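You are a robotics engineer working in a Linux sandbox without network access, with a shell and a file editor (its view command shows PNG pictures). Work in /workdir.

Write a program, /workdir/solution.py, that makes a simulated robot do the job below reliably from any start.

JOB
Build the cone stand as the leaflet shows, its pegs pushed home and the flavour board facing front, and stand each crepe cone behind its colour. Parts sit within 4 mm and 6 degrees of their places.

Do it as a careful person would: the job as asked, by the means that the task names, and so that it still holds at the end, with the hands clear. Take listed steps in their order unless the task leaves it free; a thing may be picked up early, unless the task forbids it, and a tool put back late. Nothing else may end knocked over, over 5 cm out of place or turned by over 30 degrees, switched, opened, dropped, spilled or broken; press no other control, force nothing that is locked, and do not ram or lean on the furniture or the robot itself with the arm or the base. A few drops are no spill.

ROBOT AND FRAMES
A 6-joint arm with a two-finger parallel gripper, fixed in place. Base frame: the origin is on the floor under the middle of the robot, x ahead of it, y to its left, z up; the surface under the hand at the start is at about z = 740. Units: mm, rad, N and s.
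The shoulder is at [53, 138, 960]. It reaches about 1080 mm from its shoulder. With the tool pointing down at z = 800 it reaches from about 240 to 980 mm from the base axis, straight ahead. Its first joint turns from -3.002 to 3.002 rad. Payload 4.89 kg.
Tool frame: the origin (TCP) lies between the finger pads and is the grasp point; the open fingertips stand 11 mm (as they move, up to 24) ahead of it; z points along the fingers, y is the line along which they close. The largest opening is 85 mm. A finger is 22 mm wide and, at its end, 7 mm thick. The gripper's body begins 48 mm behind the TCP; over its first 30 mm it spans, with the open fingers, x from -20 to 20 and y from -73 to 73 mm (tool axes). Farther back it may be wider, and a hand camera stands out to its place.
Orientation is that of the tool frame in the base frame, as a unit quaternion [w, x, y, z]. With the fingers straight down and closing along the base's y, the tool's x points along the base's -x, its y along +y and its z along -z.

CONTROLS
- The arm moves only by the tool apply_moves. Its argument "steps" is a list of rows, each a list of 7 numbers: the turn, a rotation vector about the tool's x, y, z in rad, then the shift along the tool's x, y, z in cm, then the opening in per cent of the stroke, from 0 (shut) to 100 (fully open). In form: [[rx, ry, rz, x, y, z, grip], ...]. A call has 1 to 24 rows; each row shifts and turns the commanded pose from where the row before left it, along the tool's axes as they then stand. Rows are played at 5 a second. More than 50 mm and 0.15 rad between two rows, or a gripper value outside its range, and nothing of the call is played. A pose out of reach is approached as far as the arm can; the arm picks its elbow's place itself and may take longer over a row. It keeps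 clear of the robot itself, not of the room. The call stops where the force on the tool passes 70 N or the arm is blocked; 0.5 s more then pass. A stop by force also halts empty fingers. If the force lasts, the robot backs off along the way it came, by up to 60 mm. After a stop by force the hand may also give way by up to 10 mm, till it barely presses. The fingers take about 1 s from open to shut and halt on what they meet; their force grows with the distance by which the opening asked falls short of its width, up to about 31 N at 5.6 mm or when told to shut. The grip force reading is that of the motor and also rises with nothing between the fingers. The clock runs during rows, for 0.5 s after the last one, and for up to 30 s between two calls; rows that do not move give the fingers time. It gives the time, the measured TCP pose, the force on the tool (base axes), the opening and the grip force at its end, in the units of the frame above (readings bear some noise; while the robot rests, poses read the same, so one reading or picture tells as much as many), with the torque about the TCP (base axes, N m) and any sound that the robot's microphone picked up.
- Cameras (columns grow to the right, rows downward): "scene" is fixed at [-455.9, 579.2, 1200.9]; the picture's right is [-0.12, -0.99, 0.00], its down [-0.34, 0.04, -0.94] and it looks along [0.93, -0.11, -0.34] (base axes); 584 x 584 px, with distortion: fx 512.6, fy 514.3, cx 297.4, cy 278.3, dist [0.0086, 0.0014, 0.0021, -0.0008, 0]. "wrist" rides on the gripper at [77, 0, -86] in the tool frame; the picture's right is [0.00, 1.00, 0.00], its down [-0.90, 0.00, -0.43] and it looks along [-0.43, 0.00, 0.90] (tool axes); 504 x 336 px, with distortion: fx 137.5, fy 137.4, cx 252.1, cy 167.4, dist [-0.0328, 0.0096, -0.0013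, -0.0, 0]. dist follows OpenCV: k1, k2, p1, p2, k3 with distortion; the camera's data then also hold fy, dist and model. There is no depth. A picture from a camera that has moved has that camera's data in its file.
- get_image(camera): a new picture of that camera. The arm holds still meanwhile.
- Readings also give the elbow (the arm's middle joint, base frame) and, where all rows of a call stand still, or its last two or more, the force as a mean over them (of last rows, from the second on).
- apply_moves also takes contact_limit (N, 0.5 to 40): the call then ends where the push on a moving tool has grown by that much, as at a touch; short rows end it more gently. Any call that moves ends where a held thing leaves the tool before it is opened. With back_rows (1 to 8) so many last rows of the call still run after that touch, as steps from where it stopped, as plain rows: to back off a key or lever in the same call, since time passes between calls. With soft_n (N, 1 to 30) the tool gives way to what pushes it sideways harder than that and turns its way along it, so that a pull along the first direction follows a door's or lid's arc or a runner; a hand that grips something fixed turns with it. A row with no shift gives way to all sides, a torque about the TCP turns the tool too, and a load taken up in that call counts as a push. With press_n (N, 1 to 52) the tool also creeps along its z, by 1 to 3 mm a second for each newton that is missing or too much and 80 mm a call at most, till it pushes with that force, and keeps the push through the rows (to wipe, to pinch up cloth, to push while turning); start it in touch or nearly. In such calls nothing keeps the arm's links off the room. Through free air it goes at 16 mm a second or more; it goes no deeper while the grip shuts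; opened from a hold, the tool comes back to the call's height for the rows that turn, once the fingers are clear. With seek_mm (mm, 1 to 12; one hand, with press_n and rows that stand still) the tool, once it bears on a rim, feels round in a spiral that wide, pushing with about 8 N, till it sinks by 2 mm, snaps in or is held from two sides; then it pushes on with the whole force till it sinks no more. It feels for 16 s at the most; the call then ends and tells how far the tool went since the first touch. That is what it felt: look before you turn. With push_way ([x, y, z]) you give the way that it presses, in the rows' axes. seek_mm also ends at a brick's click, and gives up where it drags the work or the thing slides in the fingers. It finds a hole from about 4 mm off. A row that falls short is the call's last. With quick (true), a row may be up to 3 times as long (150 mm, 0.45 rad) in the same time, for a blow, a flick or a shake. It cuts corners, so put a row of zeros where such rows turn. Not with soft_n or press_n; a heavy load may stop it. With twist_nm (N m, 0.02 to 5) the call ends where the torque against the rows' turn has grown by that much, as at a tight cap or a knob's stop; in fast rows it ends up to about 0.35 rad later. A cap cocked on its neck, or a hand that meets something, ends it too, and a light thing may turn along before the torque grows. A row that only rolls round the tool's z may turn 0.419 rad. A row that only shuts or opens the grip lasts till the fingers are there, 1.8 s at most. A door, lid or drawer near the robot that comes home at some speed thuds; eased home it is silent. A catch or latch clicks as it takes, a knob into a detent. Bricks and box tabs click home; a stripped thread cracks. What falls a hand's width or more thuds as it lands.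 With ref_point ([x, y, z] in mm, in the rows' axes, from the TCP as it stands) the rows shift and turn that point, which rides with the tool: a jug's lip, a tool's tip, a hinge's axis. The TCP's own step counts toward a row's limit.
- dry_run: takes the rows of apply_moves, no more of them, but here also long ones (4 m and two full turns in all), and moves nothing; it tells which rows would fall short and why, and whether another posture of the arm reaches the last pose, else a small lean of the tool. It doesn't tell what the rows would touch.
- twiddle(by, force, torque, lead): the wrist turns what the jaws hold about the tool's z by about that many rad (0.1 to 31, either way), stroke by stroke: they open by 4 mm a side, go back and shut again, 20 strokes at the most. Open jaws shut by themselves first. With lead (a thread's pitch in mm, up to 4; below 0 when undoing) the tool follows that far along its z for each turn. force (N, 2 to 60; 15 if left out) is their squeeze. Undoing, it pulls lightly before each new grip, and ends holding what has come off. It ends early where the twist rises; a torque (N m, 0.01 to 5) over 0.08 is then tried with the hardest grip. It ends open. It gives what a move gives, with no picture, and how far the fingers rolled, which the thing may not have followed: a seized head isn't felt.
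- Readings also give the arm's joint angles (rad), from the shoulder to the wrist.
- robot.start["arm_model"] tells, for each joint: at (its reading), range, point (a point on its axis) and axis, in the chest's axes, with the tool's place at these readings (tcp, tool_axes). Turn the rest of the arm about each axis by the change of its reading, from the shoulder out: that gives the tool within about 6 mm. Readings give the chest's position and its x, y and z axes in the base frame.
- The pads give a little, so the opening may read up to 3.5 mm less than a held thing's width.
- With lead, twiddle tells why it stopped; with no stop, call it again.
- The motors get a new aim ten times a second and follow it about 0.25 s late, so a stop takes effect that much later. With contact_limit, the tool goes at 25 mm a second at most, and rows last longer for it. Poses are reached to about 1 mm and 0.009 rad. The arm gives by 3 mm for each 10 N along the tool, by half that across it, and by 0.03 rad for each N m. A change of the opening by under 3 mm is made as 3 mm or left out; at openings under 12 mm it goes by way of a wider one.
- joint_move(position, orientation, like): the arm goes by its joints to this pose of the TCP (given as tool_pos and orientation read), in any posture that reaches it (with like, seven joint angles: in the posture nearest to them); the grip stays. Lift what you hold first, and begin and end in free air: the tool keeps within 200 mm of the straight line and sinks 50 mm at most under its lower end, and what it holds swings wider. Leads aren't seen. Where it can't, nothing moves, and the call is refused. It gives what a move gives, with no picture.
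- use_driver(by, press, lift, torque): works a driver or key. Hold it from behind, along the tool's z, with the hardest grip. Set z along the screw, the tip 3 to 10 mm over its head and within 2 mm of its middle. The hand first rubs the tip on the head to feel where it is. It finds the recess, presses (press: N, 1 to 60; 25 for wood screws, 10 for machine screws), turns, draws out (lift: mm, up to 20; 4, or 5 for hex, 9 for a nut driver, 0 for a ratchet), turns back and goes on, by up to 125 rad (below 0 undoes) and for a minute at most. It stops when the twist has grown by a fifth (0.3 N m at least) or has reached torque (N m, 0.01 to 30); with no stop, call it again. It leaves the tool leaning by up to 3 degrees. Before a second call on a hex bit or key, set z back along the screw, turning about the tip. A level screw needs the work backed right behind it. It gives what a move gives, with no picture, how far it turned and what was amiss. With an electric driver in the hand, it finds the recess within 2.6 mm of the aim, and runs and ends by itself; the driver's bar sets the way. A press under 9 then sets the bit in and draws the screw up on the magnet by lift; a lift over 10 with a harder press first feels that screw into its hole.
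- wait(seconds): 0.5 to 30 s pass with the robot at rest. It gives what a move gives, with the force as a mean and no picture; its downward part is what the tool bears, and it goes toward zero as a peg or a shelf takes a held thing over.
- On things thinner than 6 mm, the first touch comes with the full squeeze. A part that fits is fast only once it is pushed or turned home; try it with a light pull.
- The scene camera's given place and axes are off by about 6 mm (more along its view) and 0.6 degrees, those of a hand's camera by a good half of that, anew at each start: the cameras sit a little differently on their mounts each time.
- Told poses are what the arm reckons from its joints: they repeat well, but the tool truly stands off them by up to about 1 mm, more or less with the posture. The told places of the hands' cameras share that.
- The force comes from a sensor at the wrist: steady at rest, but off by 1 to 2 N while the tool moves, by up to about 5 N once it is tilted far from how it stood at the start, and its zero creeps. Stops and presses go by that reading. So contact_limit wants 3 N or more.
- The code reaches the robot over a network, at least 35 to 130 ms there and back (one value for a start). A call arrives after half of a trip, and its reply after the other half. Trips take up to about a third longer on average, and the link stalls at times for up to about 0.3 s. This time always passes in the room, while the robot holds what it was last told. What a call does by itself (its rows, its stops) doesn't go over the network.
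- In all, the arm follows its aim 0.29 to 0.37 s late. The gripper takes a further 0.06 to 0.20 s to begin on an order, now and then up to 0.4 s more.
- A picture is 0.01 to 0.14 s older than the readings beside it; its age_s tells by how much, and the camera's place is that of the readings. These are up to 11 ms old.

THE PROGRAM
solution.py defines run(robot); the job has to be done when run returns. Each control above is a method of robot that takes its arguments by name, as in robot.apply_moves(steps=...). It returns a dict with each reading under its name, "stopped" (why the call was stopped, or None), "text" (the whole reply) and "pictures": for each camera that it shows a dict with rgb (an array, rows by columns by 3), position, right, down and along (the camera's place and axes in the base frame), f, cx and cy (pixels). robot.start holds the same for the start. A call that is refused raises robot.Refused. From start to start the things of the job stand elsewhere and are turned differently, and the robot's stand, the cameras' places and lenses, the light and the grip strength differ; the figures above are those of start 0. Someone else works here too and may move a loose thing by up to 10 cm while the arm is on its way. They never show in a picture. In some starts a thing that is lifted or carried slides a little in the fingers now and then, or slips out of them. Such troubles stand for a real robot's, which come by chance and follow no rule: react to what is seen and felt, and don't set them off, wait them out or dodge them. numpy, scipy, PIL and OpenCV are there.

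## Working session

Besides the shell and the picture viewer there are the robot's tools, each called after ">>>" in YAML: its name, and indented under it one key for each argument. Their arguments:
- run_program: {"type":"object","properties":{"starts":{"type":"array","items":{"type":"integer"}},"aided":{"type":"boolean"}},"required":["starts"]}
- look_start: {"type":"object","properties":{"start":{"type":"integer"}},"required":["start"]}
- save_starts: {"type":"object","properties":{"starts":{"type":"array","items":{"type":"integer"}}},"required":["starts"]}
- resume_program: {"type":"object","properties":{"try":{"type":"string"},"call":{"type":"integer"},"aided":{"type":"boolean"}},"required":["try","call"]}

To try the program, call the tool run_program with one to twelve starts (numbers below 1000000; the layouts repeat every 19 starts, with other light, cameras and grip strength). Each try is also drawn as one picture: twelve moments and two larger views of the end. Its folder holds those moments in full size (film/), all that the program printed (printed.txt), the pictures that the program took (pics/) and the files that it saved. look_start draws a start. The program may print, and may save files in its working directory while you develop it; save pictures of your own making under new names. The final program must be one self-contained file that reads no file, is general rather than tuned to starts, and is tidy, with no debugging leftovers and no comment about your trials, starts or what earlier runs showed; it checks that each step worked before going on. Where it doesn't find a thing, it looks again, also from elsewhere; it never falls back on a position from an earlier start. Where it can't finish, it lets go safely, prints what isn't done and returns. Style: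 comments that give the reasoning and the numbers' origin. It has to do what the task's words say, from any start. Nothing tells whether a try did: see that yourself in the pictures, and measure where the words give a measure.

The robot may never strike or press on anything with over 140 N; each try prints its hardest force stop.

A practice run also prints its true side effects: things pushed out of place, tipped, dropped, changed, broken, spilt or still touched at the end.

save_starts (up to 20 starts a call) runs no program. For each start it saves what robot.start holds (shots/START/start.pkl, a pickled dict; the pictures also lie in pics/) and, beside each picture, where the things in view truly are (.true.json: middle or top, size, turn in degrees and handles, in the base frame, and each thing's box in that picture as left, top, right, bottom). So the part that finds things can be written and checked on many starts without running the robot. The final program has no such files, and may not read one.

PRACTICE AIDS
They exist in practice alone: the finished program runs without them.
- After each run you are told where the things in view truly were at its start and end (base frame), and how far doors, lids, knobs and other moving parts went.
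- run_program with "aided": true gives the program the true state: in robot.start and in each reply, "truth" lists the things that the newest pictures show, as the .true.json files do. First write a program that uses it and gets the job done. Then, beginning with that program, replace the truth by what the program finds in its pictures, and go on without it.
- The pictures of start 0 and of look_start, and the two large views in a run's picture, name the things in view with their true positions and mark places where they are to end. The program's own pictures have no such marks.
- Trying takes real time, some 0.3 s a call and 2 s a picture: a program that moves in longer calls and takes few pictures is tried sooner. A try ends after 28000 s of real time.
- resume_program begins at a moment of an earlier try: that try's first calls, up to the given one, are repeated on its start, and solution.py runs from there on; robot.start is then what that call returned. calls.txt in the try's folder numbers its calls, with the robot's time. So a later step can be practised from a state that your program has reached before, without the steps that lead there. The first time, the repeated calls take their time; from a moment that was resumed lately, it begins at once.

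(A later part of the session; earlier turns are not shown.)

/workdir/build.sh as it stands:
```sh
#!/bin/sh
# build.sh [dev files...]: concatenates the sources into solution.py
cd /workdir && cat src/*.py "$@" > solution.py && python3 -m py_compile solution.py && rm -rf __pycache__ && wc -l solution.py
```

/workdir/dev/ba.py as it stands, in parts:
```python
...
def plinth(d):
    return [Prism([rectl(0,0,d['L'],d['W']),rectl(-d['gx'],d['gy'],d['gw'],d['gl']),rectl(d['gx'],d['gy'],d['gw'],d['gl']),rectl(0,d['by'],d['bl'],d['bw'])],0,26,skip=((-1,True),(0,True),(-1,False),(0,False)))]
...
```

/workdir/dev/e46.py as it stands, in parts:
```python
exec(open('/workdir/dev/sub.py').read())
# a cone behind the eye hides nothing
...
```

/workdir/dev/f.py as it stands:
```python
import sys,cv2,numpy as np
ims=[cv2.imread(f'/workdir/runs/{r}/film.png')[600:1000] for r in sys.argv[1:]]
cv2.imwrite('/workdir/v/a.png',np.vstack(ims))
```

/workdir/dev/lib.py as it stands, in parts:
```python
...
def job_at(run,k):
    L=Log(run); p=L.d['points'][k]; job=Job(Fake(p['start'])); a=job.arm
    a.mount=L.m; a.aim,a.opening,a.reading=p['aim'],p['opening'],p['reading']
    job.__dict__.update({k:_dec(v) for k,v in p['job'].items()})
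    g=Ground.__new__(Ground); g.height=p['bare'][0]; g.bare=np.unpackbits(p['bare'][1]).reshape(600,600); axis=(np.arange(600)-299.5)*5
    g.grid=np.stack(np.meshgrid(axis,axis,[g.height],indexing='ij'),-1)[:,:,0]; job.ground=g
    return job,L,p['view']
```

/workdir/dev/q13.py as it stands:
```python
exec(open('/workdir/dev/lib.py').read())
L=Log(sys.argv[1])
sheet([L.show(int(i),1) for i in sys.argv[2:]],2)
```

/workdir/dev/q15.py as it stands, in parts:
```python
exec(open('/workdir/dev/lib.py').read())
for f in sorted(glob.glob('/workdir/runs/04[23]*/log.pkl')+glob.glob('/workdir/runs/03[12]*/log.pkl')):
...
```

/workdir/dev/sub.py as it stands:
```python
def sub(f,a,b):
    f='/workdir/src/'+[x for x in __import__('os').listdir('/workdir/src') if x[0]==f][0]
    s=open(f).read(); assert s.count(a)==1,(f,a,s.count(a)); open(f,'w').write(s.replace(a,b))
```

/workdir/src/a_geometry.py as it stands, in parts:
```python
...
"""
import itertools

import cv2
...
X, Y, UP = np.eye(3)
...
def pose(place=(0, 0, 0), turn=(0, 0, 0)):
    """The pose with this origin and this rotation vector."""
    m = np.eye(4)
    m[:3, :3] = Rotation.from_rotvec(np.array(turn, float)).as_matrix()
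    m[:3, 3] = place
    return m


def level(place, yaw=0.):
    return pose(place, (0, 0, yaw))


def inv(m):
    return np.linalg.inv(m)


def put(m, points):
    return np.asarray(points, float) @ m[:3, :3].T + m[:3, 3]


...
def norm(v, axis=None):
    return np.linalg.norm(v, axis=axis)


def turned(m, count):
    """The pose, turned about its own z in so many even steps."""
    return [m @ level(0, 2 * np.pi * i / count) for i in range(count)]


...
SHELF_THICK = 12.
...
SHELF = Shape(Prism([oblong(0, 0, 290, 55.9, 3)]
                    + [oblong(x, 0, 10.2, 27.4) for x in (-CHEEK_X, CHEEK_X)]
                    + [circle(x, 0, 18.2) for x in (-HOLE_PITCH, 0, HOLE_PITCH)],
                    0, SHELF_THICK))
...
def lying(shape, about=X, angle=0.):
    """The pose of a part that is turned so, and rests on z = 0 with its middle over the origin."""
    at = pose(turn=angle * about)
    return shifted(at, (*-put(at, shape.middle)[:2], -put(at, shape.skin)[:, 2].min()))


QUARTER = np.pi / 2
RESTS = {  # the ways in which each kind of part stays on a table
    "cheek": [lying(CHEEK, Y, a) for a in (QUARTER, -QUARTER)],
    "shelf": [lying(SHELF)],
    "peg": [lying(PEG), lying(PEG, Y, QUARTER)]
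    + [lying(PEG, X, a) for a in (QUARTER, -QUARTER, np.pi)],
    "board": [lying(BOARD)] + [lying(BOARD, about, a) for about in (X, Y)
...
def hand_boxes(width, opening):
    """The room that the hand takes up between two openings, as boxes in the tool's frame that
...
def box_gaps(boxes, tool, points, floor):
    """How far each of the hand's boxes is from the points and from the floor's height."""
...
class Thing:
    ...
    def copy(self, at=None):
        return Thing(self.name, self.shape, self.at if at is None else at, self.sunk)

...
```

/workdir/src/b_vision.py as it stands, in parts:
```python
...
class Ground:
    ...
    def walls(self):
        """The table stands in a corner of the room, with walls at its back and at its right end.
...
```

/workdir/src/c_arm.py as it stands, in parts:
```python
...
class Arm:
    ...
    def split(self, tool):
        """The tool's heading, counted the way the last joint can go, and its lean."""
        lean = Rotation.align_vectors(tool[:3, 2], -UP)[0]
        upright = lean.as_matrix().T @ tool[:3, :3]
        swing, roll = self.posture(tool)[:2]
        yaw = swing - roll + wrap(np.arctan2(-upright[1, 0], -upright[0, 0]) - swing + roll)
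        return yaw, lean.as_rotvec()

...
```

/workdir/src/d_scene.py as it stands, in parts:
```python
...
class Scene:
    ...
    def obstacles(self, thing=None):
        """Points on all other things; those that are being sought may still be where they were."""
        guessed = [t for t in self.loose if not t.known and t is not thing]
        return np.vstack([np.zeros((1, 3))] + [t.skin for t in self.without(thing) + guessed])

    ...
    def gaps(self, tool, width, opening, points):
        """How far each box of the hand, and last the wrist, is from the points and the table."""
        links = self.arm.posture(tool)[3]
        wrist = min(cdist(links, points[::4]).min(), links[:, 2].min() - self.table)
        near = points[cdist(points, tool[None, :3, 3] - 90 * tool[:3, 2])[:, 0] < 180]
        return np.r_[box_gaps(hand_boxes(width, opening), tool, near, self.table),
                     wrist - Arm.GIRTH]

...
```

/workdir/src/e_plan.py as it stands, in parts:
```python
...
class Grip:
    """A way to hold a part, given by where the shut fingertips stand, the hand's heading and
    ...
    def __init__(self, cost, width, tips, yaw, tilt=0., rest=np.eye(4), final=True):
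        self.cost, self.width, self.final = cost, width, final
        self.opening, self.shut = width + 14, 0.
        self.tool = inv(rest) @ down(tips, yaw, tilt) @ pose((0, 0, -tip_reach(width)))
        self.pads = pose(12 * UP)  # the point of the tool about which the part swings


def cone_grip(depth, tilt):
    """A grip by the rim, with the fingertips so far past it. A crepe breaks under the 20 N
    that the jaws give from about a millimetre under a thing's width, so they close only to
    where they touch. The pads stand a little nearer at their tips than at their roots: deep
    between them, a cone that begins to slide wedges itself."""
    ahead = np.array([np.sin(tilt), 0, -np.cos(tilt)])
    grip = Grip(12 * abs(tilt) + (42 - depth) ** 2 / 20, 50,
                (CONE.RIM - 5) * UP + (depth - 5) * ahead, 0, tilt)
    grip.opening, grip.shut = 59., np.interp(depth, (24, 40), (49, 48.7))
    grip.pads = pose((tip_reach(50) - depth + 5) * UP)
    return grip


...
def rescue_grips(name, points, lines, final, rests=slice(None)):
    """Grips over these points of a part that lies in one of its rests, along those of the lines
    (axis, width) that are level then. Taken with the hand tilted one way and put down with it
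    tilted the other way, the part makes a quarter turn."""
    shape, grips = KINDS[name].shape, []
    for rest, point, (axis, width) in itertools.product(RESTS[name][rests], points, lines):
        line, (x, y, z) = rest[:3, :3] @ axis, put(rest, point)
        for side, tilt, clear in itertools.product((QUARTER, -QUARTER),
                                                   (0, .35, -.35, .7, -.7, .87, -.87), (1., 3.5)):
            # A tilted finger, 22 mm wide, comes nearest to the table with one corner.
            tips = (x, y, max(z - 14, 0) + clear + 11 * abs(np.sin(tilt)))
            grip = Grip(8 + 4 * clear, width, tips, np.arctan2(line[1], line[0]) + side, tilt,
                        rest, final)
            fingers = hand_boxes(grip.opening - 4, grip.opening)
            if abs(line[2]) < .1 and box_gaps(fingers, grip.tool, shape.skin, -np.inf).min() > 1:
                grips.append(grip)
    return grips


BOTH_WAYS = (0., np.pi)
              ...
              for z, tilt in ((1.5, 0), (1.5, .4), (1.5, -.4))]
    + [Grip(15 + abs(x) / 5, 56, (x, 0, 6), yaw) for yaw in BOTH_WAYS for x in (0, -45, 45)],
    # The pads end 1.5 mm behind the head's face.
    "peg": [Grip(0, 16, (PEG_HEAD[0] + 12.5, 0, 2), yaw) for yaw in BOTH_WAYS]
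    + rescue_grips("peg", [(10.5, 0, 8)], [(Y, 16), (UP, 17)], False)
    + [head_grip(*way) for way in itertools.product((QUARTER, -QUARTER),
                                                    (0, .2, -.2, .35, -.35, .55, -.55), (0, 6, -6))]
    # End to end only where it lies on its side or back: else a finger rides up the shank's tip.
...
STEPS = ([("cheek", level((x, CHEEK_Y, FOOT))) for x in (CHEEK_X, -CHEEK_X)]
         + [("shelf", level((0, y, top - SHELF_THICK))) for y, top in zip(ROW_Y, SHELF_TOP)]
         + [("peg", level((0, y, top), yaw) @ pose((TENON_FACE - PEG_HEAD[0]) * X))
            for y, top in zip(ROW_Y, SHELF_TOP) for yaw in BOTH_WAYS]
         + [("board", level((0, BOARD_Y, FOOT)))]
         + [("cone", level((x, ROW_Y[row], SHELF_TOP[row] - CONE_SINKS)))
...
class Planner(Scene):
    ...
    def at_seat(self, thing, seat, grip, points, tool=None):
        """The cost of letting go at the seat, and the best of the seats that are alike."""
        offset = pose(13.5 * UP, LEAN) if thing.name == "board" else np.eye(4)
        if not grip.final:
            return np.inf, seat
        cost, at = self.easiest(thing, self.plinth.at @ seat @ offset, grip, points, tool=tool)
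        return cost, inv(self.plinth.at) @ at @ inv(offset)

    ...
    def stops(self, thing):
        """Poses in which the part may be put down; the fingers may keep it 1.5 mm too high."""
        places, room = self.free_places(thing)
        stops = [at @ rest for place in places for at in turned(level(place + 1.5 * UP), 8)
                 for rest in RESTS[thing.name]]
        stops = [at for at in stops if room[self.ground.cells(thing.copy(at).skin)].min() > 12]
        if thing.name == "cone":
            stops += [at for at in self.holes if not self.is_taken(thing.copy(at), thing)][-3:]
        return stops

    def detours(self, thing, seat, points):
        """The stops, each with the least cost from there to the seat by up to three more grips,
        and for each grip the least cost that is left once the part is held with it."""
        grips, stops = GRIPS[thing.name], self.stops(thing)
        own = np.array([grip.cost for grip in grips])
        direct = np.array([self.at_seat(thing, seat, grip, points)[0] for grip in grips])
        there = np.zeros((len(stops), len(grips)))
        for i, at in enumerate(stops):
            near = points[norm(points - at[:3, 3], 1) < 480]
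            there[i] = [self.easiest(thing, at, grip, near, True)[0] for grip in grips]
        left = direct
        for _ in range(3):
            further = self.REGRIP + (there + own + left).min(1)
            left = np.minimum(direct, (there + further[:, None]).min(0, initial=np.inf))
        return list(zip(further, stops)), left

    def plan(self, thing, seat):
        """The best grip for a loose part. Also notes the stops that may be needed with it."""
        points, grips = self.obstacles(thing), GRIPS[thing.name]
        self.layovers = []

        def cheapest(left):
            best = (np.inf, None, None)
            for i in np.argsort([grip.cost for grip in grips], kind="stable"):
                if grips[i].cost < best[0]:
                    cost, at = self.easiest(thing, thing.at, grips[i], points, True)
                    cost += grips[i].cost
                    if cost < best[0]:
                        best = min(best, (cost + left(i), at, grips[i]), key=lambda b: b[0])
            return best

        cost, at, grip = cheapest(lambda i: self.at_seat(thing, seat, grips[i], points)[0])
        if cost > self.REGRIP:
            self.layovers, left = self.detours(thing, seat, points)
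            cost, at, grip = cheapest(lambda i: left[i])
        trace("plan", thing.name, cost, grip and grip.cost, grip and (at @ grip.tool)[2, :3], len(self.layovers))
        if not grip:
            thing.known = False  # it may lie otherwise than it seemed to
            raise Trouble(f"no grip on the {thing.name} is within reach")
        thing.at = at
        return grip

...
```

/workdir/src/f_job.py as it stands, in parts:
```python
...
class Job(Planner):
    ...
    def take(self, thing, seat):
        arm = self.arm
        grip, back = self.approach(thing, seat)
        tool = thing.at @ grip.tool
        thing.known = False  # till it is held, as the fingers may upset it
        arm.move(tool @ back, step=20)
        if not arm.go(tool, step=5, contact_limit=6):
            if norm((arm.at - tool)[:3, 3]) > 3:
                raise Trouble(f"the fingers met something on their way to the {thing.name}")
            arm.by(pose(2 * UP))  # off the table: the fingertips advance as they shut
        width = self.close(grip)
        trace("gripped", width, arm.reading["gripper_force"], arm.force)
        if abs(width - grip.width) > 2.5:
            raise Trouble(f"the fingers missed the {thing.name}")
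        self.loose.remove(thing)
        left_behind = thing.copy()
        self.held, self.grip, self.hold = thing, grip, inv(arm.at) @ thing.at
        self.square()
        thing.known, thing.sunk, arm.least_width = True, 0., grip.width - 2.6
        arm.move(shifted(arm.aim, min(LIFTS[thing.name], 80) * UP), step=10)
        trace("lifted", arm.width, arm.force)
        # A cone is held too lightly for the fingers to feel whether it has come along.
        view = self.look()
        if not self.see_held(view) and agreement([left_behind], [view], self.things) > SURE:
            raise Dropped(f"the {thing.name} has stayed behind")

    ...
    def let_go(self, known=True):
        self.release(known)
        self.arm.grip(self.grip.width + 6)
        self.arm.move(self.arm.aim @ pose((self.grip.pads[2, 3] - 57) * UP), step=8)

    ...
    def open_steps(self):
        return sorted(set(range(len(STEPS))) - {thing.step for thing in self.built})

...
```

```bash
cd /workdir && cat > dev/e47.py <<'E'
exec(open('/workdir/dev/sub.py').read())
sub('a','import itertools\n','import copy\nimport itertools\n')
sub('a','''    "shelf": [lying(SHELF)],
''','''    "shelf": [lying(SHELF)] + [lying(SHELF, X, a) for a in (QUARTER, -QUARTER)],
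''')
sub('e','''        self.opening, self.shut = width + 14, 0.
''','''        self.opening, self.shut, self.widest = width + 14, 0., width + 2.5
''')
sub('e','''swings


def cone_grip''','''swings

    def passes(self, shape):
        """Whether the open fingers clear the part itself, even if they are 2 mm off."""
        fingers = hand_boxes(self.opening - 4, self.opening)
        return box_gaps(fingers, self.tool, shape.skin, -np.inf).min() > 1

    def askew(self):
        """Rough forms of the grip, to fetch a part from a tight place: out of line with its
        faces, which then take up to 6 mm more room, off their middle, or less deep."""
        for about_x, about_z, shift in itertools.product((0, .35, -.35), (0, .35, -.35),
                                                         (0 * X, 6 * X, -6 * X, -4 * UP)):
            grip, turn = copy.copy(self), (about_x, 0, about_z)
            grip.tool = self.tool @ self.pads @ pose(shift, turn) @ inv(self.pads)
            grip.cost, grip.final = self.cost + 30 * norm(turn) + norm(shift), False
            grip.opening += 10 * norm(turn)
            grip.widest += 12 * norm(turn)
            yield grip


def cone_grip''')
sub('e','''            fingers = hand_boxes(grip.opening - 4, grip.opening)
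            if abs(line[2]) < .1 and box_gaps(fingers, grip.tool, shape.skin, -np.inf).min() > 1:
''','''            if abs(line[2]) < .1 and grip.passes(shape):
''')
sub('e','''for yaw in BOTH_WAYS for x in (0, -45, 45)],
''','''for yaw in BOTH_WAYS for x in (0, -45, 45)]
    # Between its holes and over a long edge, where it has fallen on its side.
    + [Grip(20 + abs(x) / 5, SHELF_THICK, (x, 0, 36), yaw, tilt, rest, final=False)
       for rest in RESTS["shelf"][1:] for yaw in BOTH_WAYS for x in (-34, 34, -96, 96)
       for tilt in (0, .4, -.4, .8, -.8)],
''')
sub('e','''        stops = [at @ rest for place in places for at in turned(level(place + 1.5 * UP), 8)
                 for rest in RESTS[thing.name]]
''','''        rests = RESTS[thing.name]
        if thing.name == "shelf":  # if it is held by its edge, it is left to fall flat
            rests = [lying(SHELF, X, angle) for angle in (0, .9, -.9)]
        stops = [at @ rest for place in places for at in turned(level(place + 1.5 * UP), 8)
                 for rest in rests]
''')
sub('e','''            further = self.REGRIP + (there + own + left).min(1)
''','''            # A stop from which no way is known is the last resort.
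            further = self.REGRIP + (there + own + left).min(1, initial=999)
''')
sub('e','''        def cheapest(left):''','''        def cheapest(grips, left):''')
sub('e','''                    if cost < best[0]:
''','''                    if cost < best[0]:
''')
sub('e','''cheapest(lambda i: self.at_seat(thing, seat, grips[i], points)[0])''','''cheapest(grips, lambda i: self.at_seat(thing, seat, grips[i], points)[0])''')
sub('e','''            cost, at, grip = cheapest(lambda i: left[i])
''','''            cost, at, grip = cheapest(grips, lambda i: left[i])
        if not grip and thing.name != "cone":
            rough = [other for grip in grips for other in grip.askew()]
            cost, at, grip = cheapest(rough, lambda i: 0 if rough[i].passes(thing.shape) else np.inf)
''')
sub('f','''        if abs(width - grip.width) > 2.5:''','''        if not grip.width - 2.5 < width < grip.widest:''')
sub('f','''self.arm.grip(self.grip.width + 6)''','''self.arm.grip(self.grip.widest + 3.5)''')
E
python3 dev/e47.py && cat > dev/q16.py <<'E'
exec(open('/workdir/dev/lib.py').read())
for a in sys.argv[1:]:
    r,k=a.split(':'); job,L,vi=job_at(r,int(k))
    job.arm.walls=job.ground.walls()
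    th=[t for t in job.loose if not t.known][0]; step=job.open_steps()[0]
    v=L.d['views'][vi-1][2]; print([ (t['centre'],t['tilt'],t['yaw']) for t in v if th.name in t['name'] and norm(th.middle-t['centre'])<80])
    print(th.name,th.middle,th.at[2,:3],put(inv(job.plinth.at),th.middle)); t0=time.time(); th.known=True
    try: g=job.plan(th,STEPS[step][1]); print(g.width,g.widest,g.final, job.gaps(th.at@g.tool,g.width,g.opening,job.obstacles(th)))
    except Trouble as e: print(e)
    print(time.time()-t0)
E
grep -B1 -A1 "no grip" runs/043_start201/trace.txt | grep point | head -3;  grep -A1 "no grip" runs/043_start202/trace.txt | grep point | head -3; python3 dev/q16.py 043_start200:12 043_start202:5 043_start201:11 043_start204:12 2>&1 | cut -c1-200
```

```text
== point 11 peg call 411 t 1121.10
== point 13 peg call 470 t 1324.30
== point 14 peg call 491 t 1410.60
== point 6 shelf call 214 t 503.80
== point 7 shelf call 232 t 562.10
== point 8 shelf call 250 t 625.60
[([509.0, 630.0, 757.0], 150, -65.0)]
peg [508.64 628.89 757.71] [-0.58 -0.03 -0.81] [-162.3   -20.71   17.78]
plan peg 44.57487872074657 16.0 [ 0.25 -0.03 -0.97] 80
16 18.5 False [ 0.16 -0.56 24.74 10.86 -0.17  7.56 48.46  8.05 86.7 ]
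26.404852867126465
[([701.0, 562.0, 792.0], 125, 151.0)]
shelf [668.   542.63 746.72] [-0.   -0.01  1.  ] [29.93 59.31  6.31]
plan shelf inf None None 12
no grip on the shelf is within reach
33.41033434867859
[]
peg [693.42 464.27 753.05] [ 0.93 -0.36  0.02] [166.01  -4.46  12.87]
plan peg inf None None 80
no grip on the peg is within reach
31.905322551727295
Traceback (most recent call last):
  File "/workdir/dev/q16.py", line 5, in <module>
    th=[t for t in job.loose if not t.known][0]; step=job.open_steps()[0]
       ~~~~~~~~~~~~~~~~~~~~~~~~~~~~~~~~~~~~~^^^
IndexError: list index out of range
```

```bash
cd /workdir && grep -A30 "DROPPED" runs/043_start202/trace.txt | grep -v "locate shelf$" | cut -c1-200 | head -24; python3 dev/q16.py 043_start202:7 2>&1 | cut -c1-200; python3 dev/q13.py 043_start202 46 47 48 49
```

```text
DROPPED shelf let fall [668.6 542.2 980.2]
#37 #38 #39 #40 stand 0.83 [-3.4 -0.2 0.5] 0.002
sits 0.90 0.90 [0.025 -0.206 0.211] 0.006
== point 4 shelf call 155 t 301.60
searching shelf [668.0 542.6 746.7]
#41 #42 #43 #44 stand 0.85 [-0.106 -0.224 -0.348] -0.000
locate shelf [60.1 58.7 651.9 569.0 766.9 -0.1 -0.6 0.8]
#52 #53 #54 #55 stand 0.82 [0.141 0.005 0.032] 0.000
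locate shelf [66.2 63.8 644.1 553.0 786.5 -0.3 -0.8 0.5]
#56 #57 #58 #59 stand 0.87 [-0.310 0.173 0.223] 0.000
TROUBLE shelf the shelf was not found [676.6 534.3 976.4]
== point 5 shelf call 196 t 425.70
searching shelf [668.0 542.6 746.7]
#60 #61 #62 #63 stand 0.84 [-0.030 -0.198 -0.353] 0.000
locate shelf [59.1 71.1 696.8 554.9 774.8 0.0 -1.0 0.0]
#64 #65 #66 #67 stand 0.82 [0.388 0.308 0.342] -0.001
locate shelf [60.7 70.6 698.4 560.6 784.5 -0.1 -1.0 0.3]
found [698.4 560.6 784.5] [-0.1 -1.0 0.3] truth (701.00 562.00 792.00) 125
plan shelf inf None None 4
TROUBLE shelf no grip on the shelf is within reach [734.8 553.9 962.7]
== point 6 shelf call 214 t 503.80
[([701.0, 562.0, 792.0], 125, 151.0)]
shelf [700.71 561.02 792.03] [ 0.   -0.83  0.55] [38.21 96.09 51.75]
plan shelf 39.98630086854467 37.3 [ 0.32  0.25 -0.91] 12
12.0 18.7 False [26.31 23.32 18.19 13.48  7.26 30.43 11.97 48.42 77.3 ]
13.748598575592041
```

View /workdir/v/a.png

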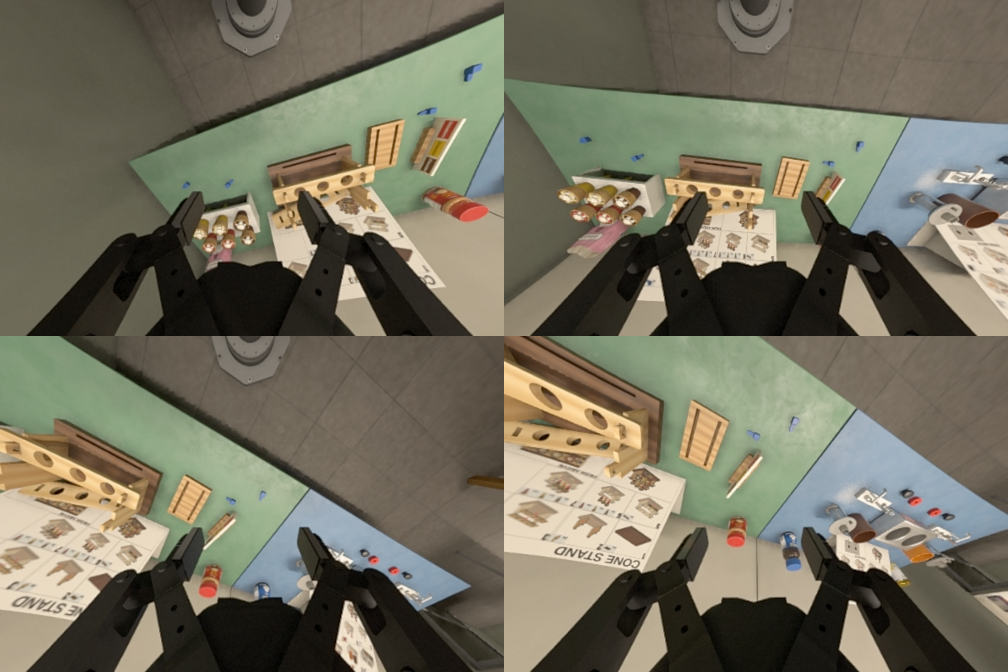

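```bash
cd /workdir && ./build.sh dev/hook.py dev/ex11.py
```

```text
2405 solution.py
```

>>> run_program:
  starts: [200,202,204,206,207,208]
  aided: true

```text
start 200: the program ran to its end; ended at 964 s after 414 calls; force stops 0; side effects: none; picture: runs/044_start200/film.png
truly, at the start (base frame, mm): stand plinth middle [640.0, 508.0, 753.0], turned -48.0 degrees; stand cheek middle [471.0, 701.0, 825.0], turned -56.0 degrees; stand cheek middle [502.0, 654.0, 825.0], turned -56.0 degrees; cone shelf middle [388.0, 476.0, 746.0], turned -40.0 degrees; locking peg middle [276.0, 490.0, 748.0], turned -47.0 degrees; locking peg middle [853.0, 72.0, 748.0], turned -7.0 degrees; red crepe cone middle [882.0, 317.0, 814.0], turned -46.0 degrees; yellow crepe cone middle [878.0, 211.0, 814.0], turned -46.0 degrees; brown crepe cone middle [776.0, 317.0, 814.0], turned -46.0 degrees; cone shelf middle [631.0, 206.0, 746.0], turned -52.0 degrees; locking peg middle [282.0, 694.0, 748.0], turned 112.0 degrees; locking peg middle [848.0, 149.0, 748.0], turned -70.0 degrees; red crepe cone middle [933.0, 264.0, 814.0], turned -46.0 degrees; yellow crepe cone middle [827.0, 264.0, 814.0], turned -46.0 degrees; brown crepe cone middle [831.0, 370.0, 814.0], turned -46.0 degrees; flavour board middle [421.0, 791.0, 773.0], turned 48.0 degrees
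truly, at the end (base frame, mm): stand plinth middle [640.0, 508.0, 753.0], turned -48.0 degrees; stand cheek middle [573.0, 598.0, 829.0], turned -48.0 degrees; stand cheek middle [722.0, 431.0, 829.0], turned -48.0 degrees; cone shelf middle [620.0, 490.0, 846.0], turned 132.0 degrees; locking peg middle [543.0, 575.0, 861.0], turned 132.0 degrees; locking peg middle [798.0, 294.0, 884.0], turned -35.0 degrees; red crepe cone middle [882.0, 317.0, 814.0], turned -46.0 degrees; yellow crepe cone middle [878.0, 211.0, 814.0], turned -46.0 degrees; brown crepe cone middle [776.0, 317.0, 814.0], turned -46.0 degrees; cone shelf middle [675.0, 539.0, 886.0], turned -48.0 degrees; locking peg middle [282.0, 694.0, 748.0], turned 112.0 degrees; locking peg middle [696.0, 404.0, 860.0], turned -48.0 degrees; red crepe cone middle [933.0, 264.0, 814.0], turned -46.0 degrees; yellow crepe cone middle [827.0, 264.0, 814.0], turned -46.0 degrees; brown crepe cone middle [831.0, 370.0, 814.0], turned -46.0 degrees; flavour board middle [421.0, 791.0, 773.0], turned 48.0 degrees
        ~~~~~~~~~^^^^^^^^^^^^^^^^^^^^^^^^^^^^^^^^^^^^^^^^^^^^^^^^^^^^^^^^^^^^^^^^^^
cv2.error: OpenCV(4.12.0) /io/opencv/modules/imgproc/src/imgwarp.cpp:1713: error: (-215:Assertion failed) dst.cols < SHRT_MAX && dst.rows < SHRT_MAX && src.cols < SHRT_MAX && src.rows < SHRT_MAX in function 'remap'


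built 6 cpu 266 seen 15 worst shelf 0.5 cheek 0.6 board 371.3 peg 85.0 cone 306.7 tilt 0 bbbbbb DROPPED shelf let fall [398.9 474.5 922.7]|DROPPED shelf let fall [673.4 390.4 969.7]|DROPPED peg let fall [663.2 224.6 774.0]|DROPPED peg let fall [410.5 546.8 884.1]|DROPPED peg let fall [801.2 334.0 969.6]

start 202: the program ran to its end; ended at 997 s after 439 calls; force stops 0; side effects: none; picture: runs/044_start202/film.png
truly, at the start (base frame, mm): stand plinth middle [607.0, 523.0, 753.0], turned -48.0 degrees; stand cheek middle [388.0, 699.0, 825.0], turned -50.0 degrees; stand cheek middle [424.0, 657.0, 825.0], turned -50.0 degrees; cone shelf middle [361.0, 523.0, 746.0], turned -45.0 degrees; locking peg middle [157.0, 730.0, 748.0], turned -127.0 degrees; locking peg middle [843.0, 117.0, 748.0], turned 156.0 degrees; red crepe cone middle [918.0, 341.0, 814.0], turned -48.0 degrees; yellow crepe cone middle [911.0, 235.0, 814.0], turned -48.0 degrees; brown crepe cone middle [812.0, 345.0, 814.0], turned -48.0 degrees; cone shelf middle [575.0, 247.0, 746.0], turned -41.0 degrees; locking peg middle [267.0, 716.0, 748.0], turned 134.0 degrees; locking peg middle [759.0, 266.0, 748.0], turned -20.0 degrees; red crepe cone middle [968.0, 286.0, 814.0], turned -48.0 degrees; yellow crepe cone middle [862.0, 290.0, 814.0], turned -48.0 degrees; brown crepe cone middle [869.0, 396.0, 814.0], turned -48.0 degrees; flavour board middle [337.0, 811.0, 773.0], turned 31.0 degrees
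truly, at the end (base frame, mm): stand plinth middle [607.0, 523.0, 753.0], turned -48.0 degrees; stand cheek middle [539.0, 612.0, 829.0], turned -48.0 degrees; stand cheek middle [690.0, 447.0, 829.0], turned -48.0 degrees; cone shelf middle [587.0, 504.0, 846.0], turned 132.0 degrees; locking peg middle [564.0, 639.0, 900.0], turned 132.0 degrees; locking peg middle [720.0, 468.0, 900.0], turned -48.0 degrees; red crepe cone middle [918.0, 341.0, 814.0], turned -48.0 degrees; yellow crepe cone middle [911.0, 235.0, 814.0], turned -48.0 degrees; brown crepe cone middle [812.0, 345.0, 814.0], turned -48.0 degrees; cone shelf middle [642.0, 554.0, 886.0], turned 132.0 degrees; locking peg middle [509.0, 590.0, 860.0], turned 132.0 degrees; locking peg middle [665.0, 418.0, 860.0], turned -48.0 degrees; red crepe cone middle [968.0, 286.0, 814.0], turned -48.0 degrees; yellow crepe cone middle [862.0, 290.0, 814.0], turned -48.0 degrees; brown crepe cone middle [869.0, 396.0, 814.0], turned -48.0 degrees; flavour board middle [337.0, 811.0, 773.0], turned 31.0 degrees
The stand is built and filled.
built 8 cpu 300 seen 15 worst shelf 1.1 cheek 1.0 board 400.5 peg 12.3 cone 345.1 tilt 0 bbbbbb TROUBLE shelf the shelf is no longer where it was [575.3 246.1 777.3]|DROPPED peg let fall [748.1 254.0 860.2]

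start 204: the program ran to its end; ended at 1250 s after 495 calls; force stops 0; side effects: stand shelf on the floor; picture: runs/044_start204/film.png
truly, at the start (base frame, mm): stand plinth middle [535.0, 371.0, 753.0], turned -35.0 degrees; stand cheek middle [374.0, 584.0, 825.0], turned -41.0 degrees; stand cheek middle [416.0, 547.0, 825.0], turned -41.0 degrees; cone shelf middle [260.0, 369.0, 746.0], turned -36.0 degrees; locking peg middle [249.0, 509.0, 748.0], turned 35.0 degrees; locking peg middle [655.0, -10.0, 748.0], turned -111.0 degrees; red crepe cone middle [789.0, 215.0, 814.0], turned -44.0 degrees; yellow crepe cone middle [788.0, 109.0, 814.0], turned -44.0 degrees; brown crepe cone middle [683.0, 212.0, 814.0], turned -44.0 degrees; cone shelf middle [497.0, 156.0, 746.0], turned -53.0 degrees; locking peg middle [167.0, 539.0, 748.0], turned 151.0 degrees; locking peg middle [758.0, 11.0, 748.0], turned -176.0 degrees; red crepe cone middle [842.0, 163.0, 814.0], turned -44.0 degrees; yellow crepe cone middle [735.0, 161.0, 814.0], turned -44.0 degrees; brown crepe cone middle [736.0, 267.0, 814.0], turned -44.0 degrees; flavour board middle [285.0, 644.0, 773.0], turned 40.0 degrees
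truly, at the end (base frame, mm): stand plinth middle [535.0, 371.0, 753.0], turned -35.0 degrees; stand cheek middle [450.0, 444.0, 829.0], turned -35.0 degrees; stand cheek middle [633.0, 315.0, 829.0], turned -35.0 degrees; cone shelf middle [260.0, 369.0, 746.0], turned -36.0 degrees; locking peg middle [249.0, 509.0, 748.0], turned 35.0 degrees; locking peg middle [655.0, -10.0, 748.0], turned -111.0 degrees; red crepe cone middle [805.0, 220.0, 814.0], turned -48.0 degrees; yellow crepe cone middle [798.0, 115.0, 814.0], turned -48.0 degrees; brown crepe cone middle [699.0, 225.0, 814.0], turned -48.0 degrees; cone shelf middle [208.0, -282.0, 28.0], turned 48.0 degrees; locking peg middle [167.0, 539.0, 748.0], turned 151.0 degrees; locking peg middle [758.0, 11.0, 748.0], turned -176.0 degrees; red crepe cone middle [855.0, 165.0, 814.0], turned -48.0 degrees; yellow crepe cone middle [749.0, 170.0, 814.0], turned -48.0 degrees; brown crepe cone middle [756.0, 276.0, 814.0], turned -48.0 degrees; flavour board middle [285.0, 644.0, 773.0], turned 40.0 degrees
Stopped, as the shelf could not be put in its place.
Not in place: shelf, shelf, peg, peg, peg, peg.
built 2 cpu 463 seen 15 worst shelf 321.8 cheek 1.2 board 393.7 peg 380.2 cone 304.5 tilt 90 bbbbbb DROPPED shelf let fall [491.5 257.9 950.9]|DROPPED shelf the part slipped out of the fingers [485.1 224.3 846.4]|SWUNG shelf 0.97|SWUNG shelf 0.84|SWUNG shelf 0.86|MOVED shelf 0.82 [6.7 7.0 0.0]|TROUBLE shelf the shelf could not be measured [609.2 151.4 828.0]

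start 206: the program ran to its end; ended at 1047 s after 463 calls; force stops 0; side effects: none; picture: runs/044_start206/film.png
truly, at the start (base frame, mm): stand plinth middle [635.0, 509.0, 753.0], turned -42.0 degrees; stand cheek middle [419.0, 688.0, 825.0], turned -32.0 degrees; stand cheek middle [467.0, 659.0, 825.0], turned -32.0 degrees; cone shelf middle [369.0, 500.0, 746.0], turned 145.0 degrees; locking peg middle [154.0, 670.0, 748.0], turned -104.0 degrees; locking peg middle [718.0, 108.0, 748.0], turned -44.0 degrees; red crepe cone middle [888.0, 325.0, 814.0], turned -40.0 degrees; yellow crepe cone middle [897.0, 219.0, 814.0], turned -40.0 degrees; brown crepe cone middle [782.0, 313.0, 814.0], turned -40.0 degrees; cone shelf middle [614.0, 272.0, 746.0], turned -38.0 degrees; locking peg middle [278.0, 695.0, 748.0], turned 119.0 degrees; locking peg middle [731.0, 266.0, 748.0], turned -64.0 degrees; red crepe cone middle [945.0, 277.0, 814.0], turned -40.0 degrees; yellow crepe cone middle [840.0, 266.0, 814.0], turned -40.0 degrees; brown crepe cone middle [831.0, 372.0, 814.0], turned -40.0 degrees; flavour board middle [351.0, 785.0, 773.0], turned 68.0 degrees
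truly, at the end (base frame, mm): stand plinth middle [635.0, 509.0, 753.0], turned -42.0 degrees; stand cheek middle [559.0, 592.0, 829.0], turned -42.0 degrees; stand cheek middle [725.0, 442.0, 829.0], turned -42.0 degrees; cone shelf middle [666.0, 544.0, 886.0], turned -42.0 degrees; locking peg middle [581.0, 621.0, 900.0], turned 138.0 degrees; locking peg middle [751.0, 468.0, 901.0], turned -42.0 degrees; red crepe cone middle [888.0, 325.0, 814.0], turned -40.0 degrees; yellow crepe cone middle [897.0, 219.0, 814.0], turned -40.0 degrees; brown crepe cone middle [782.0, 313.0, 814.0], turned -40.0 degrees; cone shelf middle [617.0, 489.0, 846.0], turned 138.0 degrees; locking peg middle [531.0, 566.0, 860.0], turned 138.0 degrees; locking peg middle [702.0, 411.0, 861.0], turned -42.0 degrees; red crepe cone middle [945.0, 277.0, 814.0], turned -40.0 degrees; yellow crepe cone middle [840.0, 266.0, 814.0], turned -40.0 degrees; brown crepe cone middle [831.0, 372.0, 814.0], turned -40.0 degrees; flavour board middle [351.0, 785.0, 773.0], turned 68.0 degrees
The stand is built and filled.
built 8 cpu 286 seen 15 worst shelf 0.5 cheek 0.7 board 406.1 peg 1.9 cone 314.0 tilt 0 bbbbbb DROPPED peg let fall [737.7 164.2 796.1]|DROPPED peg let fall [209.6 655.1 797.1]|TROUBLE peg the peg is no longer where it was [150.0 656.2 786.0]

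start 207: the program ran to its end; ended at 1191 s after 313 calls; force stops 0; side effects: none; picture: runs/044_start207/film.png
truly, at the start (base frame, mm): stand plinth middle [611.0, 559.0, 753.0], turned -55.0 degrees; stand cheek middle [436.0, 783.0, 825.0], turned -32.0 degrees; stand cheek middle [483.0, 753.0, 825.0], turned -32.0 degrees; cone shelf middle [341.0, 573.0, 746.0], turned 143.0 degrees; locking peg middle [212.0, 700.0, 748.0], turned -166.0 degrees; locking peg middle [722.0, 277.0, 748.0], turned -36.0 degrees; red crepe cone middle [863.0, 389.0, 814.0], turned -37.0 degrees; yellow crepe cone middle [877.0, 284.0, 814.0], turned -37.0 degrees; brown crepe cone middle [759.0, 372.0, 814.0], turned -37.0 degrees; cone shelf middle [598.0, 314.0, 746.0], turned -45.0 degrees; locking peg middle [209.0, 779.0, 748.0], turned 163.0 degrees; locking peg middle [744.0, 184.0, 748.0], turned -78.0 degrees; red crepe cone middle [923.0, 345.0, 814.0], turned -37.0 degrees; yellow crepe cone middle [818.0, 328.0, 814.0], turned -37.0 degrees; brown crepe cone middle [804.0, 433.0, 814.0], turned -37.0 degrees; flavour board middle [318.0, 848.0, 773.0], turned 65.0 degrees
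truly, at the end (base frame, mm): stand plinth middle [615.0, 563.0, 753.0], turned -53.0 degrees; stand cheek middle [556.0, 659.0, 829.0], turned -53.0 degrees; stand cheek middle [689.0, 479.0, 829.0], turned -54.0 degrees; cone shelf middle [340.0, 574.0, 746.0], turned 143.0 degrees; locking peg middle [212.0, 700.0, 748.0], turned -166.0 degrees; locking peg middle [722.0, 277.0, 748.0], turned -36.0 degrees; red crepe cone middle [863.0, 389.0, 814.0], turned -37.0 degrees; yellow crepe cone middle [877.0, 284.0, 814.0], turned -37.0 degrees; brown crepe cone middle [759.0, 372.0, 814.0], turned -37.0 degrees; cone shelf middle [561.0, 438.0, 746.0], turned 127.0 degrees; locking peg middle [209.0, 779.0, 748.0], turned 163.0 degrees; locking peg middle [744.0, 184.0, 748.0], turned -78.0 degrees; red crepe cone middle [923.0, 345.0, 814.0], turned -37.0 degrees; yellow crepe cone middle [818.0, 328.0, 814.0], turned -37.0 degrees; brown crepe cone middle [804.0, 433.0, 814.0], turned -37.0 degrees; flavour board middle [318.0, 848.0, 773.0], turned 65.0 degrees
Stopped, as the shelf could not be put in its place.
Not in place: shelf, shelf, peg, peg, peg, peg.
built 2 cpu 638 seen 15 worst shelf 226.9 cheek 1.5 board 406.5 peg 402.1 cone 304.1 tilt 0 bbbbbb DROPPED shelf let fall [554.0 476.9 951.2]|TROUBLE shelf the fingers missed the shelf [538.6 419.6 775.0]|STAND 0.88 [-0.8 6.0 0.2] 0.030|TROUBLE shelf no grip on the shelf is within reach [599.3 431.7 936.3]|TROUBLE shelf no grip on the shelf is within reach [598.0 427.2 935.7]|TROUBLE shelf no grip on the shelf is within reach [597.7 426.2 934.5]|TROUBLE shelf no grip on the shelf is within reach [599.1 432.4 932.7]|TROUBLE shelf no grip on the shelf is within reach [599.7 432.6 935.2]|TROUBLE

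start 208: the program ran to its end; ended at 795 s after 389 calls; force stops 0; side effects: none; picture: runs/044_start208/film.png
truly, at the start (base frame, mm): stand plinth middle [531.0, 461.0, 753.0], turned -50.0 degrees; stand cheek middle [313.0, 622.0, 825.0], turned -32.0 degrees; stand cheek middle [360.0, 592.0, 825.0], turned -32.0 degrees; cone shelf middle [326.0, 419.0, 746.0], turned -48.0 degrees; locking peg middle [103.0, 647.0, 748.0], turned 20.0 degrees; locking peg middle [732.0, 52.0, 748.0], turned -73.0 degrees; red crepe cone middle [798.0, 275.0, 814.0], turned -34.0 degrees; yellow crepe cone middle [817.0, 171.0, 814.0], turned -34.0 degrees; brown crepe cone middle [694.0, 253.0, 814.0], turned -34.0 degrees; cone shelf middle [536.0, 189.0, 746.0], turned -41.0 degrees; locking peg middle [195.0, 711.0, 748.0], turned -141.0 degrees; locking peg middle [684.0, 173.0, 748.0], turned 136.0 degrees; red crepe cone middle [859.0, 234.0, 814.0], turned -34.0 degrees; yellow crepe cone middle [756.0, 212.0, 814.0], turned -34.0 degrees; brown crepe cone middle [736.0, 317.0, 814.0], turned -34.0 degrees; flavour board middle [331.0, 788.0, 773.0], turned 77.0 degrees
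truly, at the end (base frame, mm): stand plinth middle [531.0, 461.0, 753.0], turned -50.0 degrees; stand cheek middle [467.0, 553.0, 829.0], turned -50.0 degrees; stand cheek middle [610.0, 382.0, 829.0], turned -50.0 degrees; cone shelf middle [510.0, 444.0, 846.0], turned 129.0 degrees; locking peg middle [494.0, 580.0, 900.0], turned 130.0 degrees; locking peg middle [641.0, 403.0, 901.0], turned -50.0 degrees; red crepe cone middle [798.0, 275.0, 814.0], turned -34.0 degrees; yellow crepe cone middle [817.0, 171.0, 814.0], turned -34.0 degrees; brown crepe cone middle [694.0, 253.0, 814.0], turned -34.0 degrees; cone shelf middle [567.0, 491.0, 886.0], turned 130.0 degrees; locking peg middle [437.0, 533.0, 860.0], turned 130.0 degrees; locking peg middle [584.0, 355.0, 861.0], turned -50.0 degrees; red crepe cone middle [859.0, 234.0, 814.0], turned -34.0 degrees; yellow crepe cone middle [756.0, 212.0, 814.0], turned -34.0 degrees; brown crepe cone middle [736.0, 317.0, 814.0], turned -34.0 degrees; flavour board middle [331.0, 788.0, 773.0], turned 77.0 degrees
The stand is built and filled.
built 8 cpu 234 seen 15 worst shelf 0.9 cheek 1.5 board 401.7 peg 3.6 cone 324.8 tilt 0 bbbbbb DROPPED peg let fall [183.9 702.8 796.4]
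```

```bash
cd /workdir && grep -A30 "^crash" runs/044_start200/trace.txt | grep -E "File|Error|error" | cut -c1-140; echo; grep -A90 "DROPPED shelf let" runs/044_start204/trace.txt | grep -v "locate shelf$" | cut -c1-170 | head -75
```

```text
  File "solution.py", line 2350, in run
  File "solution.py", line 2268, in run
  File "solution.py", line 2243, in build
  File "solution.py", line 2330, in do
  File "solution.py", line 2196, in attempt
  File "solution.py", line 1813, in choose
  File "solution.py", line 2332, in search
  File "solution.py", line 1420, in search
  File "solution.py", line 1387, in locate
  File "solution.py", line 902, in seek
cv2.error: OpenCV(4.12.0) /io/opencv/modules/imgproc/src/imgwarp.cpp:1713: error: (-215:Assertion failed) dst.cols < SHRT_MAX && dst.rows < 

DROPPED shelf let fall [491.5 257.9 950.9]
#26 #27 #28 #29 stand 0.82 [0.0 0.8 0.7] -0.006
sits 0.81 0.83 [0.369 0.092 -0.448] 0.004
sits 0.80 0.82 [-0.288 0.437 -0.261] 0.010
== point 3 shelf call 102 t 224.90
searching shelf [490.5 257.7 746.9]
#30 #31 #32 #33 stand 0.78 [0.2 0.7 -0.2] 0.002
locate shelf [84.4 88.6 509.1 252.9 790.2 0.2 -1.0 0.0] [77.3 84.0 510.9 251.1 790.2 0.2 1.0 0.1]
#34 #35 #36 #37 stand 0.75 [-0.294 -0.120 -0.095] -0.001
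locate shelf [88.3 87.8 509.2 253.0 789.9 0.2 -1.0 0.0] [88.3 87.8 509.2 253.0 789.9 0.2 -1.0 0.0] [88.2 87.8 509.2 253.0 790.0 0.2 -1.0 0.0]
found [509.2 253.0 789.9] [0.2 -1.0 0.0] truth (509.00 252.00 791.00) 89
plan shelf 26.98 26.80 [0.2 -0.0 -1.0] 0
#38 spot shelf 0.99 [-0.7 0.2 0.0]
#39 spot shelf 0.97 [0.7 0.7 0.0]
gripped 12.00 23.90 [0.500 0.300 0.100]
stopped stopped in row 4: the held thing left the tool; the commanded pose is now the measured one
DROPPED shelf the part slipped out of the fingers [485.1 224.3 846.4]
#40 #41 #42 #43 stand 0.83 [0.1 -0.6 0.4] -0.002
sits 0.82 0.83 [0.437 -0.199 -0.466] 0.004
sits 0.83 0.82 [-0.5 0.5 -0.9] 0.008
== point 4 shelf call 139 t 324.40
searching shelf [510.3 254.0 789.7]
#44 #45 #46 #47 stand 0.80 [0.229 0.410 -0.027] 0.002
locate shelf [79.6 87.5 504.3 248.2 789.9 -0.1 1.0 0.0] [79.5 87.5 504.3 248.2 789.9 -0.1 1.0 0.0] [79.6 87.4 504.3 248.2 789.8 0.1 -1.0 0.0]
#48 #49 #50 #51 stand 0.78 [-0.359 -0.014 -0.123] 0.001
locate shelf [79.2 87.9 504.5 248.2 789.0 -0.1 1.0 0.0] [79.2 87.8 504.5 248.2 788.9 0.1 -1.0 0.0] [79.0 87.7 504.5 248.2 788.9 0.1 -1.0 0.0]
found [504.5 248.2 789.0] [-0.1 1.0 0.0] truth (505.00 247.00 790.00) 89
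plan shelf 26.96 26.80 [0.1 -0.0 -1.0] 0
#52 spot shelf 0.98 [-1.1 0.6 0.0]
#53 spot shelf 0.99 [1.2 0.9 0.0]
gripped 12.00 23.90 [0.7 0.6 0.3]
lifted 12.00 [0.3 0.7 -1.6]
#54 held 1.00 [-0.0 -0.0 -2.1] [0.000 0.001 0.000] [-0.0 -0.0 -2.3]
#55 SWUNG shelf 0.97
held 0.97 [1.9 -0.0 -1.8] [-0.001 0.344 -0.003] [1.1 -0.0 -4.0]
== point 5 shelf call 176 t 422.20
searching shelf [568.0 113.4 814.2]
#56 #57 #58 #59 stand 0.82 [0.188 0.288 -0.226] -0.001
locate shelf [76.3 78.0 574.7 124.0 811.6 0.3 0.9 0.0] [75.2 78.3 578.4 128.3 813.6 0.3 0.9 0.0] [73.3 76.5 566.5 117.5 807.8 -0.3 0.9 0.0]
#60 #61 #62 #63 stand 0.82 [-0.095 -0.229 -0.027] -0.001
locate shelf [73.2 80.2 590.9 143.5 820.0 -0.3 -0.9 0.0] [74.4 78.3 574.5 124.7 811.5 0.3 0.9 0.0] [71.9 79.5 585.2 137.1 817.1 -0.3 -0.9 0.0]
found [590.9 143.5 820.0] [-0.3 -0.9 0.0] truth (555.00 101.00 802.00) 91
plan shelf 26.84 26.80 [-0.1 0.0 -1.0] 0
#64 spot shelf 0.89 [-5.2 -4.7 0.0]
#65 spot shelf 0.94 [-1.0 -1.2 0.0]
gripped 12.00 23.40 [0.7 0.8 0.2]
lifted 12.00 [1.5 0.7 -1.5]
#66 held 0.97 [-6.2 -0.4 1.3] [0.000 -0.046 0.001] [-6.2 -0.4 0.8]
#67 held 0.98 [-1.4 -0.0 0.5] [-0.000 0.002 -0.000] [-7.6 -0.4 1.3]
poke True -21.40 [1.6 1.4 1.9] [-0.160 0.100 0.010]
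== point 6 shelf call 214 t 514.90
searching shelf [571.7 108.0 795.7]
#68 #69 #70 #71 stand 0.82 [0.026 0.120 0.069] 0.001
locate shelf [90.3 79.9 547.1 79.7 768.1 0.0 -1.0 0.0] [90.3 79.9 547.1 79.7 768.1 0.0 -1.0 0.0] [78.5 88.4 608.2 149.2 768.1 0.0 -1.0 0.0]
#72 #73 #74 #75 stand 0.82 [-0.043 0.038 -0.411] 0.003
locate shelf [89.9 78.2 547.6 79.6 768.1 0.0 1.0 0.0] [89.9 78.2 547.6 79.6 768.1 0.0 1.0 0.0] [86.1 78.2 547.6 79.6 767.8 -0.0 1.0 0.0]
found [547.6 79.6 768.1] [0.0 1.0 0.0] truth (547.00 79.00 768.00) 90
plan shelf 26.80 26.80 [-0.0 0.0 -1.0] 0
#76 spot shelf 0.93 [0.237 -0.432 0.000]
#77 spot shelf 0.91 [-0.3 -0.6 0.0]
gripped 12.00 24.20 [1.4 1.2 -0.2]
lifted 12.00 [1.0 0.9 -1.0]
#78 held 0.88 [1.6 -0.1 -0.7] [0.000 0.010 -0.001] [1.7 -0.1 -0.7]
#79 SWUNG shelf 0.84
held 0.84 [-1.7 0.1 -6.9] [-0.000 -0.400 0.001] [0.2 0.0 -7.0]
== point 7 shelf call 250 t 615.20
searching shelf [573.1 107.1 778.8]
#80 #81 #82 #83 stand 0.81 [0.078 0.044 0.216] -0.004
locate shelf [93.9 80.8 552.7 91.5 768.1 0.0 -1.0 0.0] [93.9 80.8 552.7 91.5 768.1 0.0 -1.0 0.0] [84.6 89.5 599.7 145.1 768.1 0.0 1.0 0.0]
#84 #85 #86 #87 stand 0.82 [-0.274 -0.140 0.054] 0.004
locate shelf [82.6 79.0 552.9 91.7 768.1 0.0 -1.0 0.0] [82.6 79.0 552.9 91.7 768.1 0.0 -1.0 0.0] [82.7 77.4 552.9 91.7 768.1 0.0 -1.0 0.0]
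found [552.9 91.7 768.1] [0.0 -1.0 0.0] truth (553.00 91.00 768.00) 90
plan shelf 26.80 26.80 [-0.0 0.0 -1.0] 0
#88 spot shelf 0.92 [-1.4 -0.2 0.0]
#89 spot shelf 0.96 [0.6 0.3 0.0]
```

```bash
cd /workdir && grep -A40 "DROPPED shelf let" runs/044_start207/trace.txt | grep -v "locate shelf$" | cut -c1-170 | head -32; grep -A12 "DROPPED peg let fall \[209" runs/044_start206/trace.txt | cut -c1-150 | tail -3;  grep -B6 "TROUBLE peg" runs/044_start206/trace.txt | cut -c1-150
```

```text
DROPPED shelf let fall [554.0 476.9 951.2]
#26 #27 #28 #29 stand 0.88 [0.3 0.6 0.0] -0.004
sits 0.85 0.85 [0.394 0.324 -0.449] 0.004
sits 0.83 0.83 [-0.2 0.6 -0.3] 0.016
== point 3 shelf call 102 t 225.50
searching shelf [554.8 475.7 746.2]
#30 #31 #32 #33 stand 0.88 [-0.001 -0.257 0.050] 0.001
locate shelf [89.7 90.7 541.8 424.1 753.3 0.0 0.0 1.0] [89.7 90.7 541.8 424.1 753.4 0.0 0.0 1.0] [89.7 90.7 541.8 424.0 753.4 0.0 0.0 1.0]
#34 #35 #36 #37 stand 0.86 [-0.059 -0.090 -0.117] 0.000
locate shelf [91.4 91.3 542.0 424.1 752.7 -0.0 -0.0 1.0] [91.3 91.3 541.9 424.0 752.7 0.0 0.0 1.0] [91.2 91.3 541.9 424.0 752.8 0.0 0.0 1.0]
found [542.0 424.1 752.7] [-0.0 -0.0 1.0] truth (541.00 425.00 753.00) 3
plan shelf 31.60 29.50 [0.0 0.3 -0.9] 0
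#38 spot shelf 0.95 [0.082 -0.157 0.000]
#39 spot shelf 0.85 [-0.158 -0.201 0.000]
gripped 14.00 29.50 [-3.1 -3.4 0.6]
TROUBLE shelf the fingers missed the shelf [538.6 419.6 775.0]
== point 4 shelf call 131 t 320.40
searching shelf [541.8 423.6 752.7]
#40 #41 #42 #43 STAND 0.88 [-0.8 6.0 0.2] 0.030
locate shelf [95.7 94.2 561.7 436.9 746.0 0.0 0.0 1.0] [95.6 94.2 561.6 436.9 746.0 0.0 0.0 1.0] [95.6 94.2 561.6 436.9 746.0 0.0 0.0 1.0]
#44 #45 #46 #47 stand 0.91 [-0.235 -0.076 -0.130] -0.000
locate shelf [92.7 93.8 561.5 437.0 746.0 0.0 0.0 1.0] [92.7 93.8 561.5 437.0 746.0 0.0 0.0 1.0] [92.7 93.8 561.5 437.0 746.0 0.0 0.0 1.0]
found [561.5 437.0 746.0] [0.0 0.0 1.0] truth (561.00 438.00 746.00) 0
plan shelf inf None None 6
TROUBLE shelf no grip on the shelf is within reach [599.3 431.7 936.3]
== point 5 shelf call 149 t 369.60
searching shelf [561.5 437.0 746.0]
#48 #49 #50 #51 stand 0.88 [0.086 0.144 0.034] -0.000
locate shelf [98.0 94.5 561.7 437.2 746.0 0.0 0.0 1.0] [98.0 94.5 561.7 437.2 746.0 0.0 0.0 1.0] [98.0 94.5 561.7 437.2 746.0 0.0 0.0 1.0]
#52 #53 #54 #55 stand 0.88 [0.136 -0.137 -0.011] -0.000
locate shelf [94.9 93.7 561.5 436.8 746.0 0.0 0.0 1.0] [94.9 93.7 561.5 436.8 746.0 0.0 0.0 1.0] [94.9 93.7 561.5 436.8 746.0 0.0 0.0 1.0]
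found [561.5 436.8 746.0] [0.0 0.0 1.0] truth (561.00 438.00 746.00) 0
TROUBLE peg the peg is no longer where it was [150.0 656.2 786.0]
== point 12 peg call 407 t 923.50
searching peg [156.4 669.7 747.9]
#99 #100 #101 #102 stand 0.080 [-16.0 -29.0 -0.4] -0.060
locate peg [93.4 82.0 156.2 669.6 747.9 0.0 0.0 1.0] [93.4 82.0 156.2 669.6 747.9 0.0 0.0 1.0] [93.4 82.0 156.2 669.6 747.9 0.0 0.0 1.0]
found [156.2 669.6 747.9] [0.0 0.0 1.0] truth (157.00 670.00 748.00) 0
plan peg 6.16 0 [-0.0 0.0 -1.0] 0
#103 spot peg 0.92 [0.206 0.014 0.000]
#104 spot peg 0.14 [0.3 -1.8 0.0]
TROUBLE peg the peg is no longer where it was [150.0 656.2 786.0]
```

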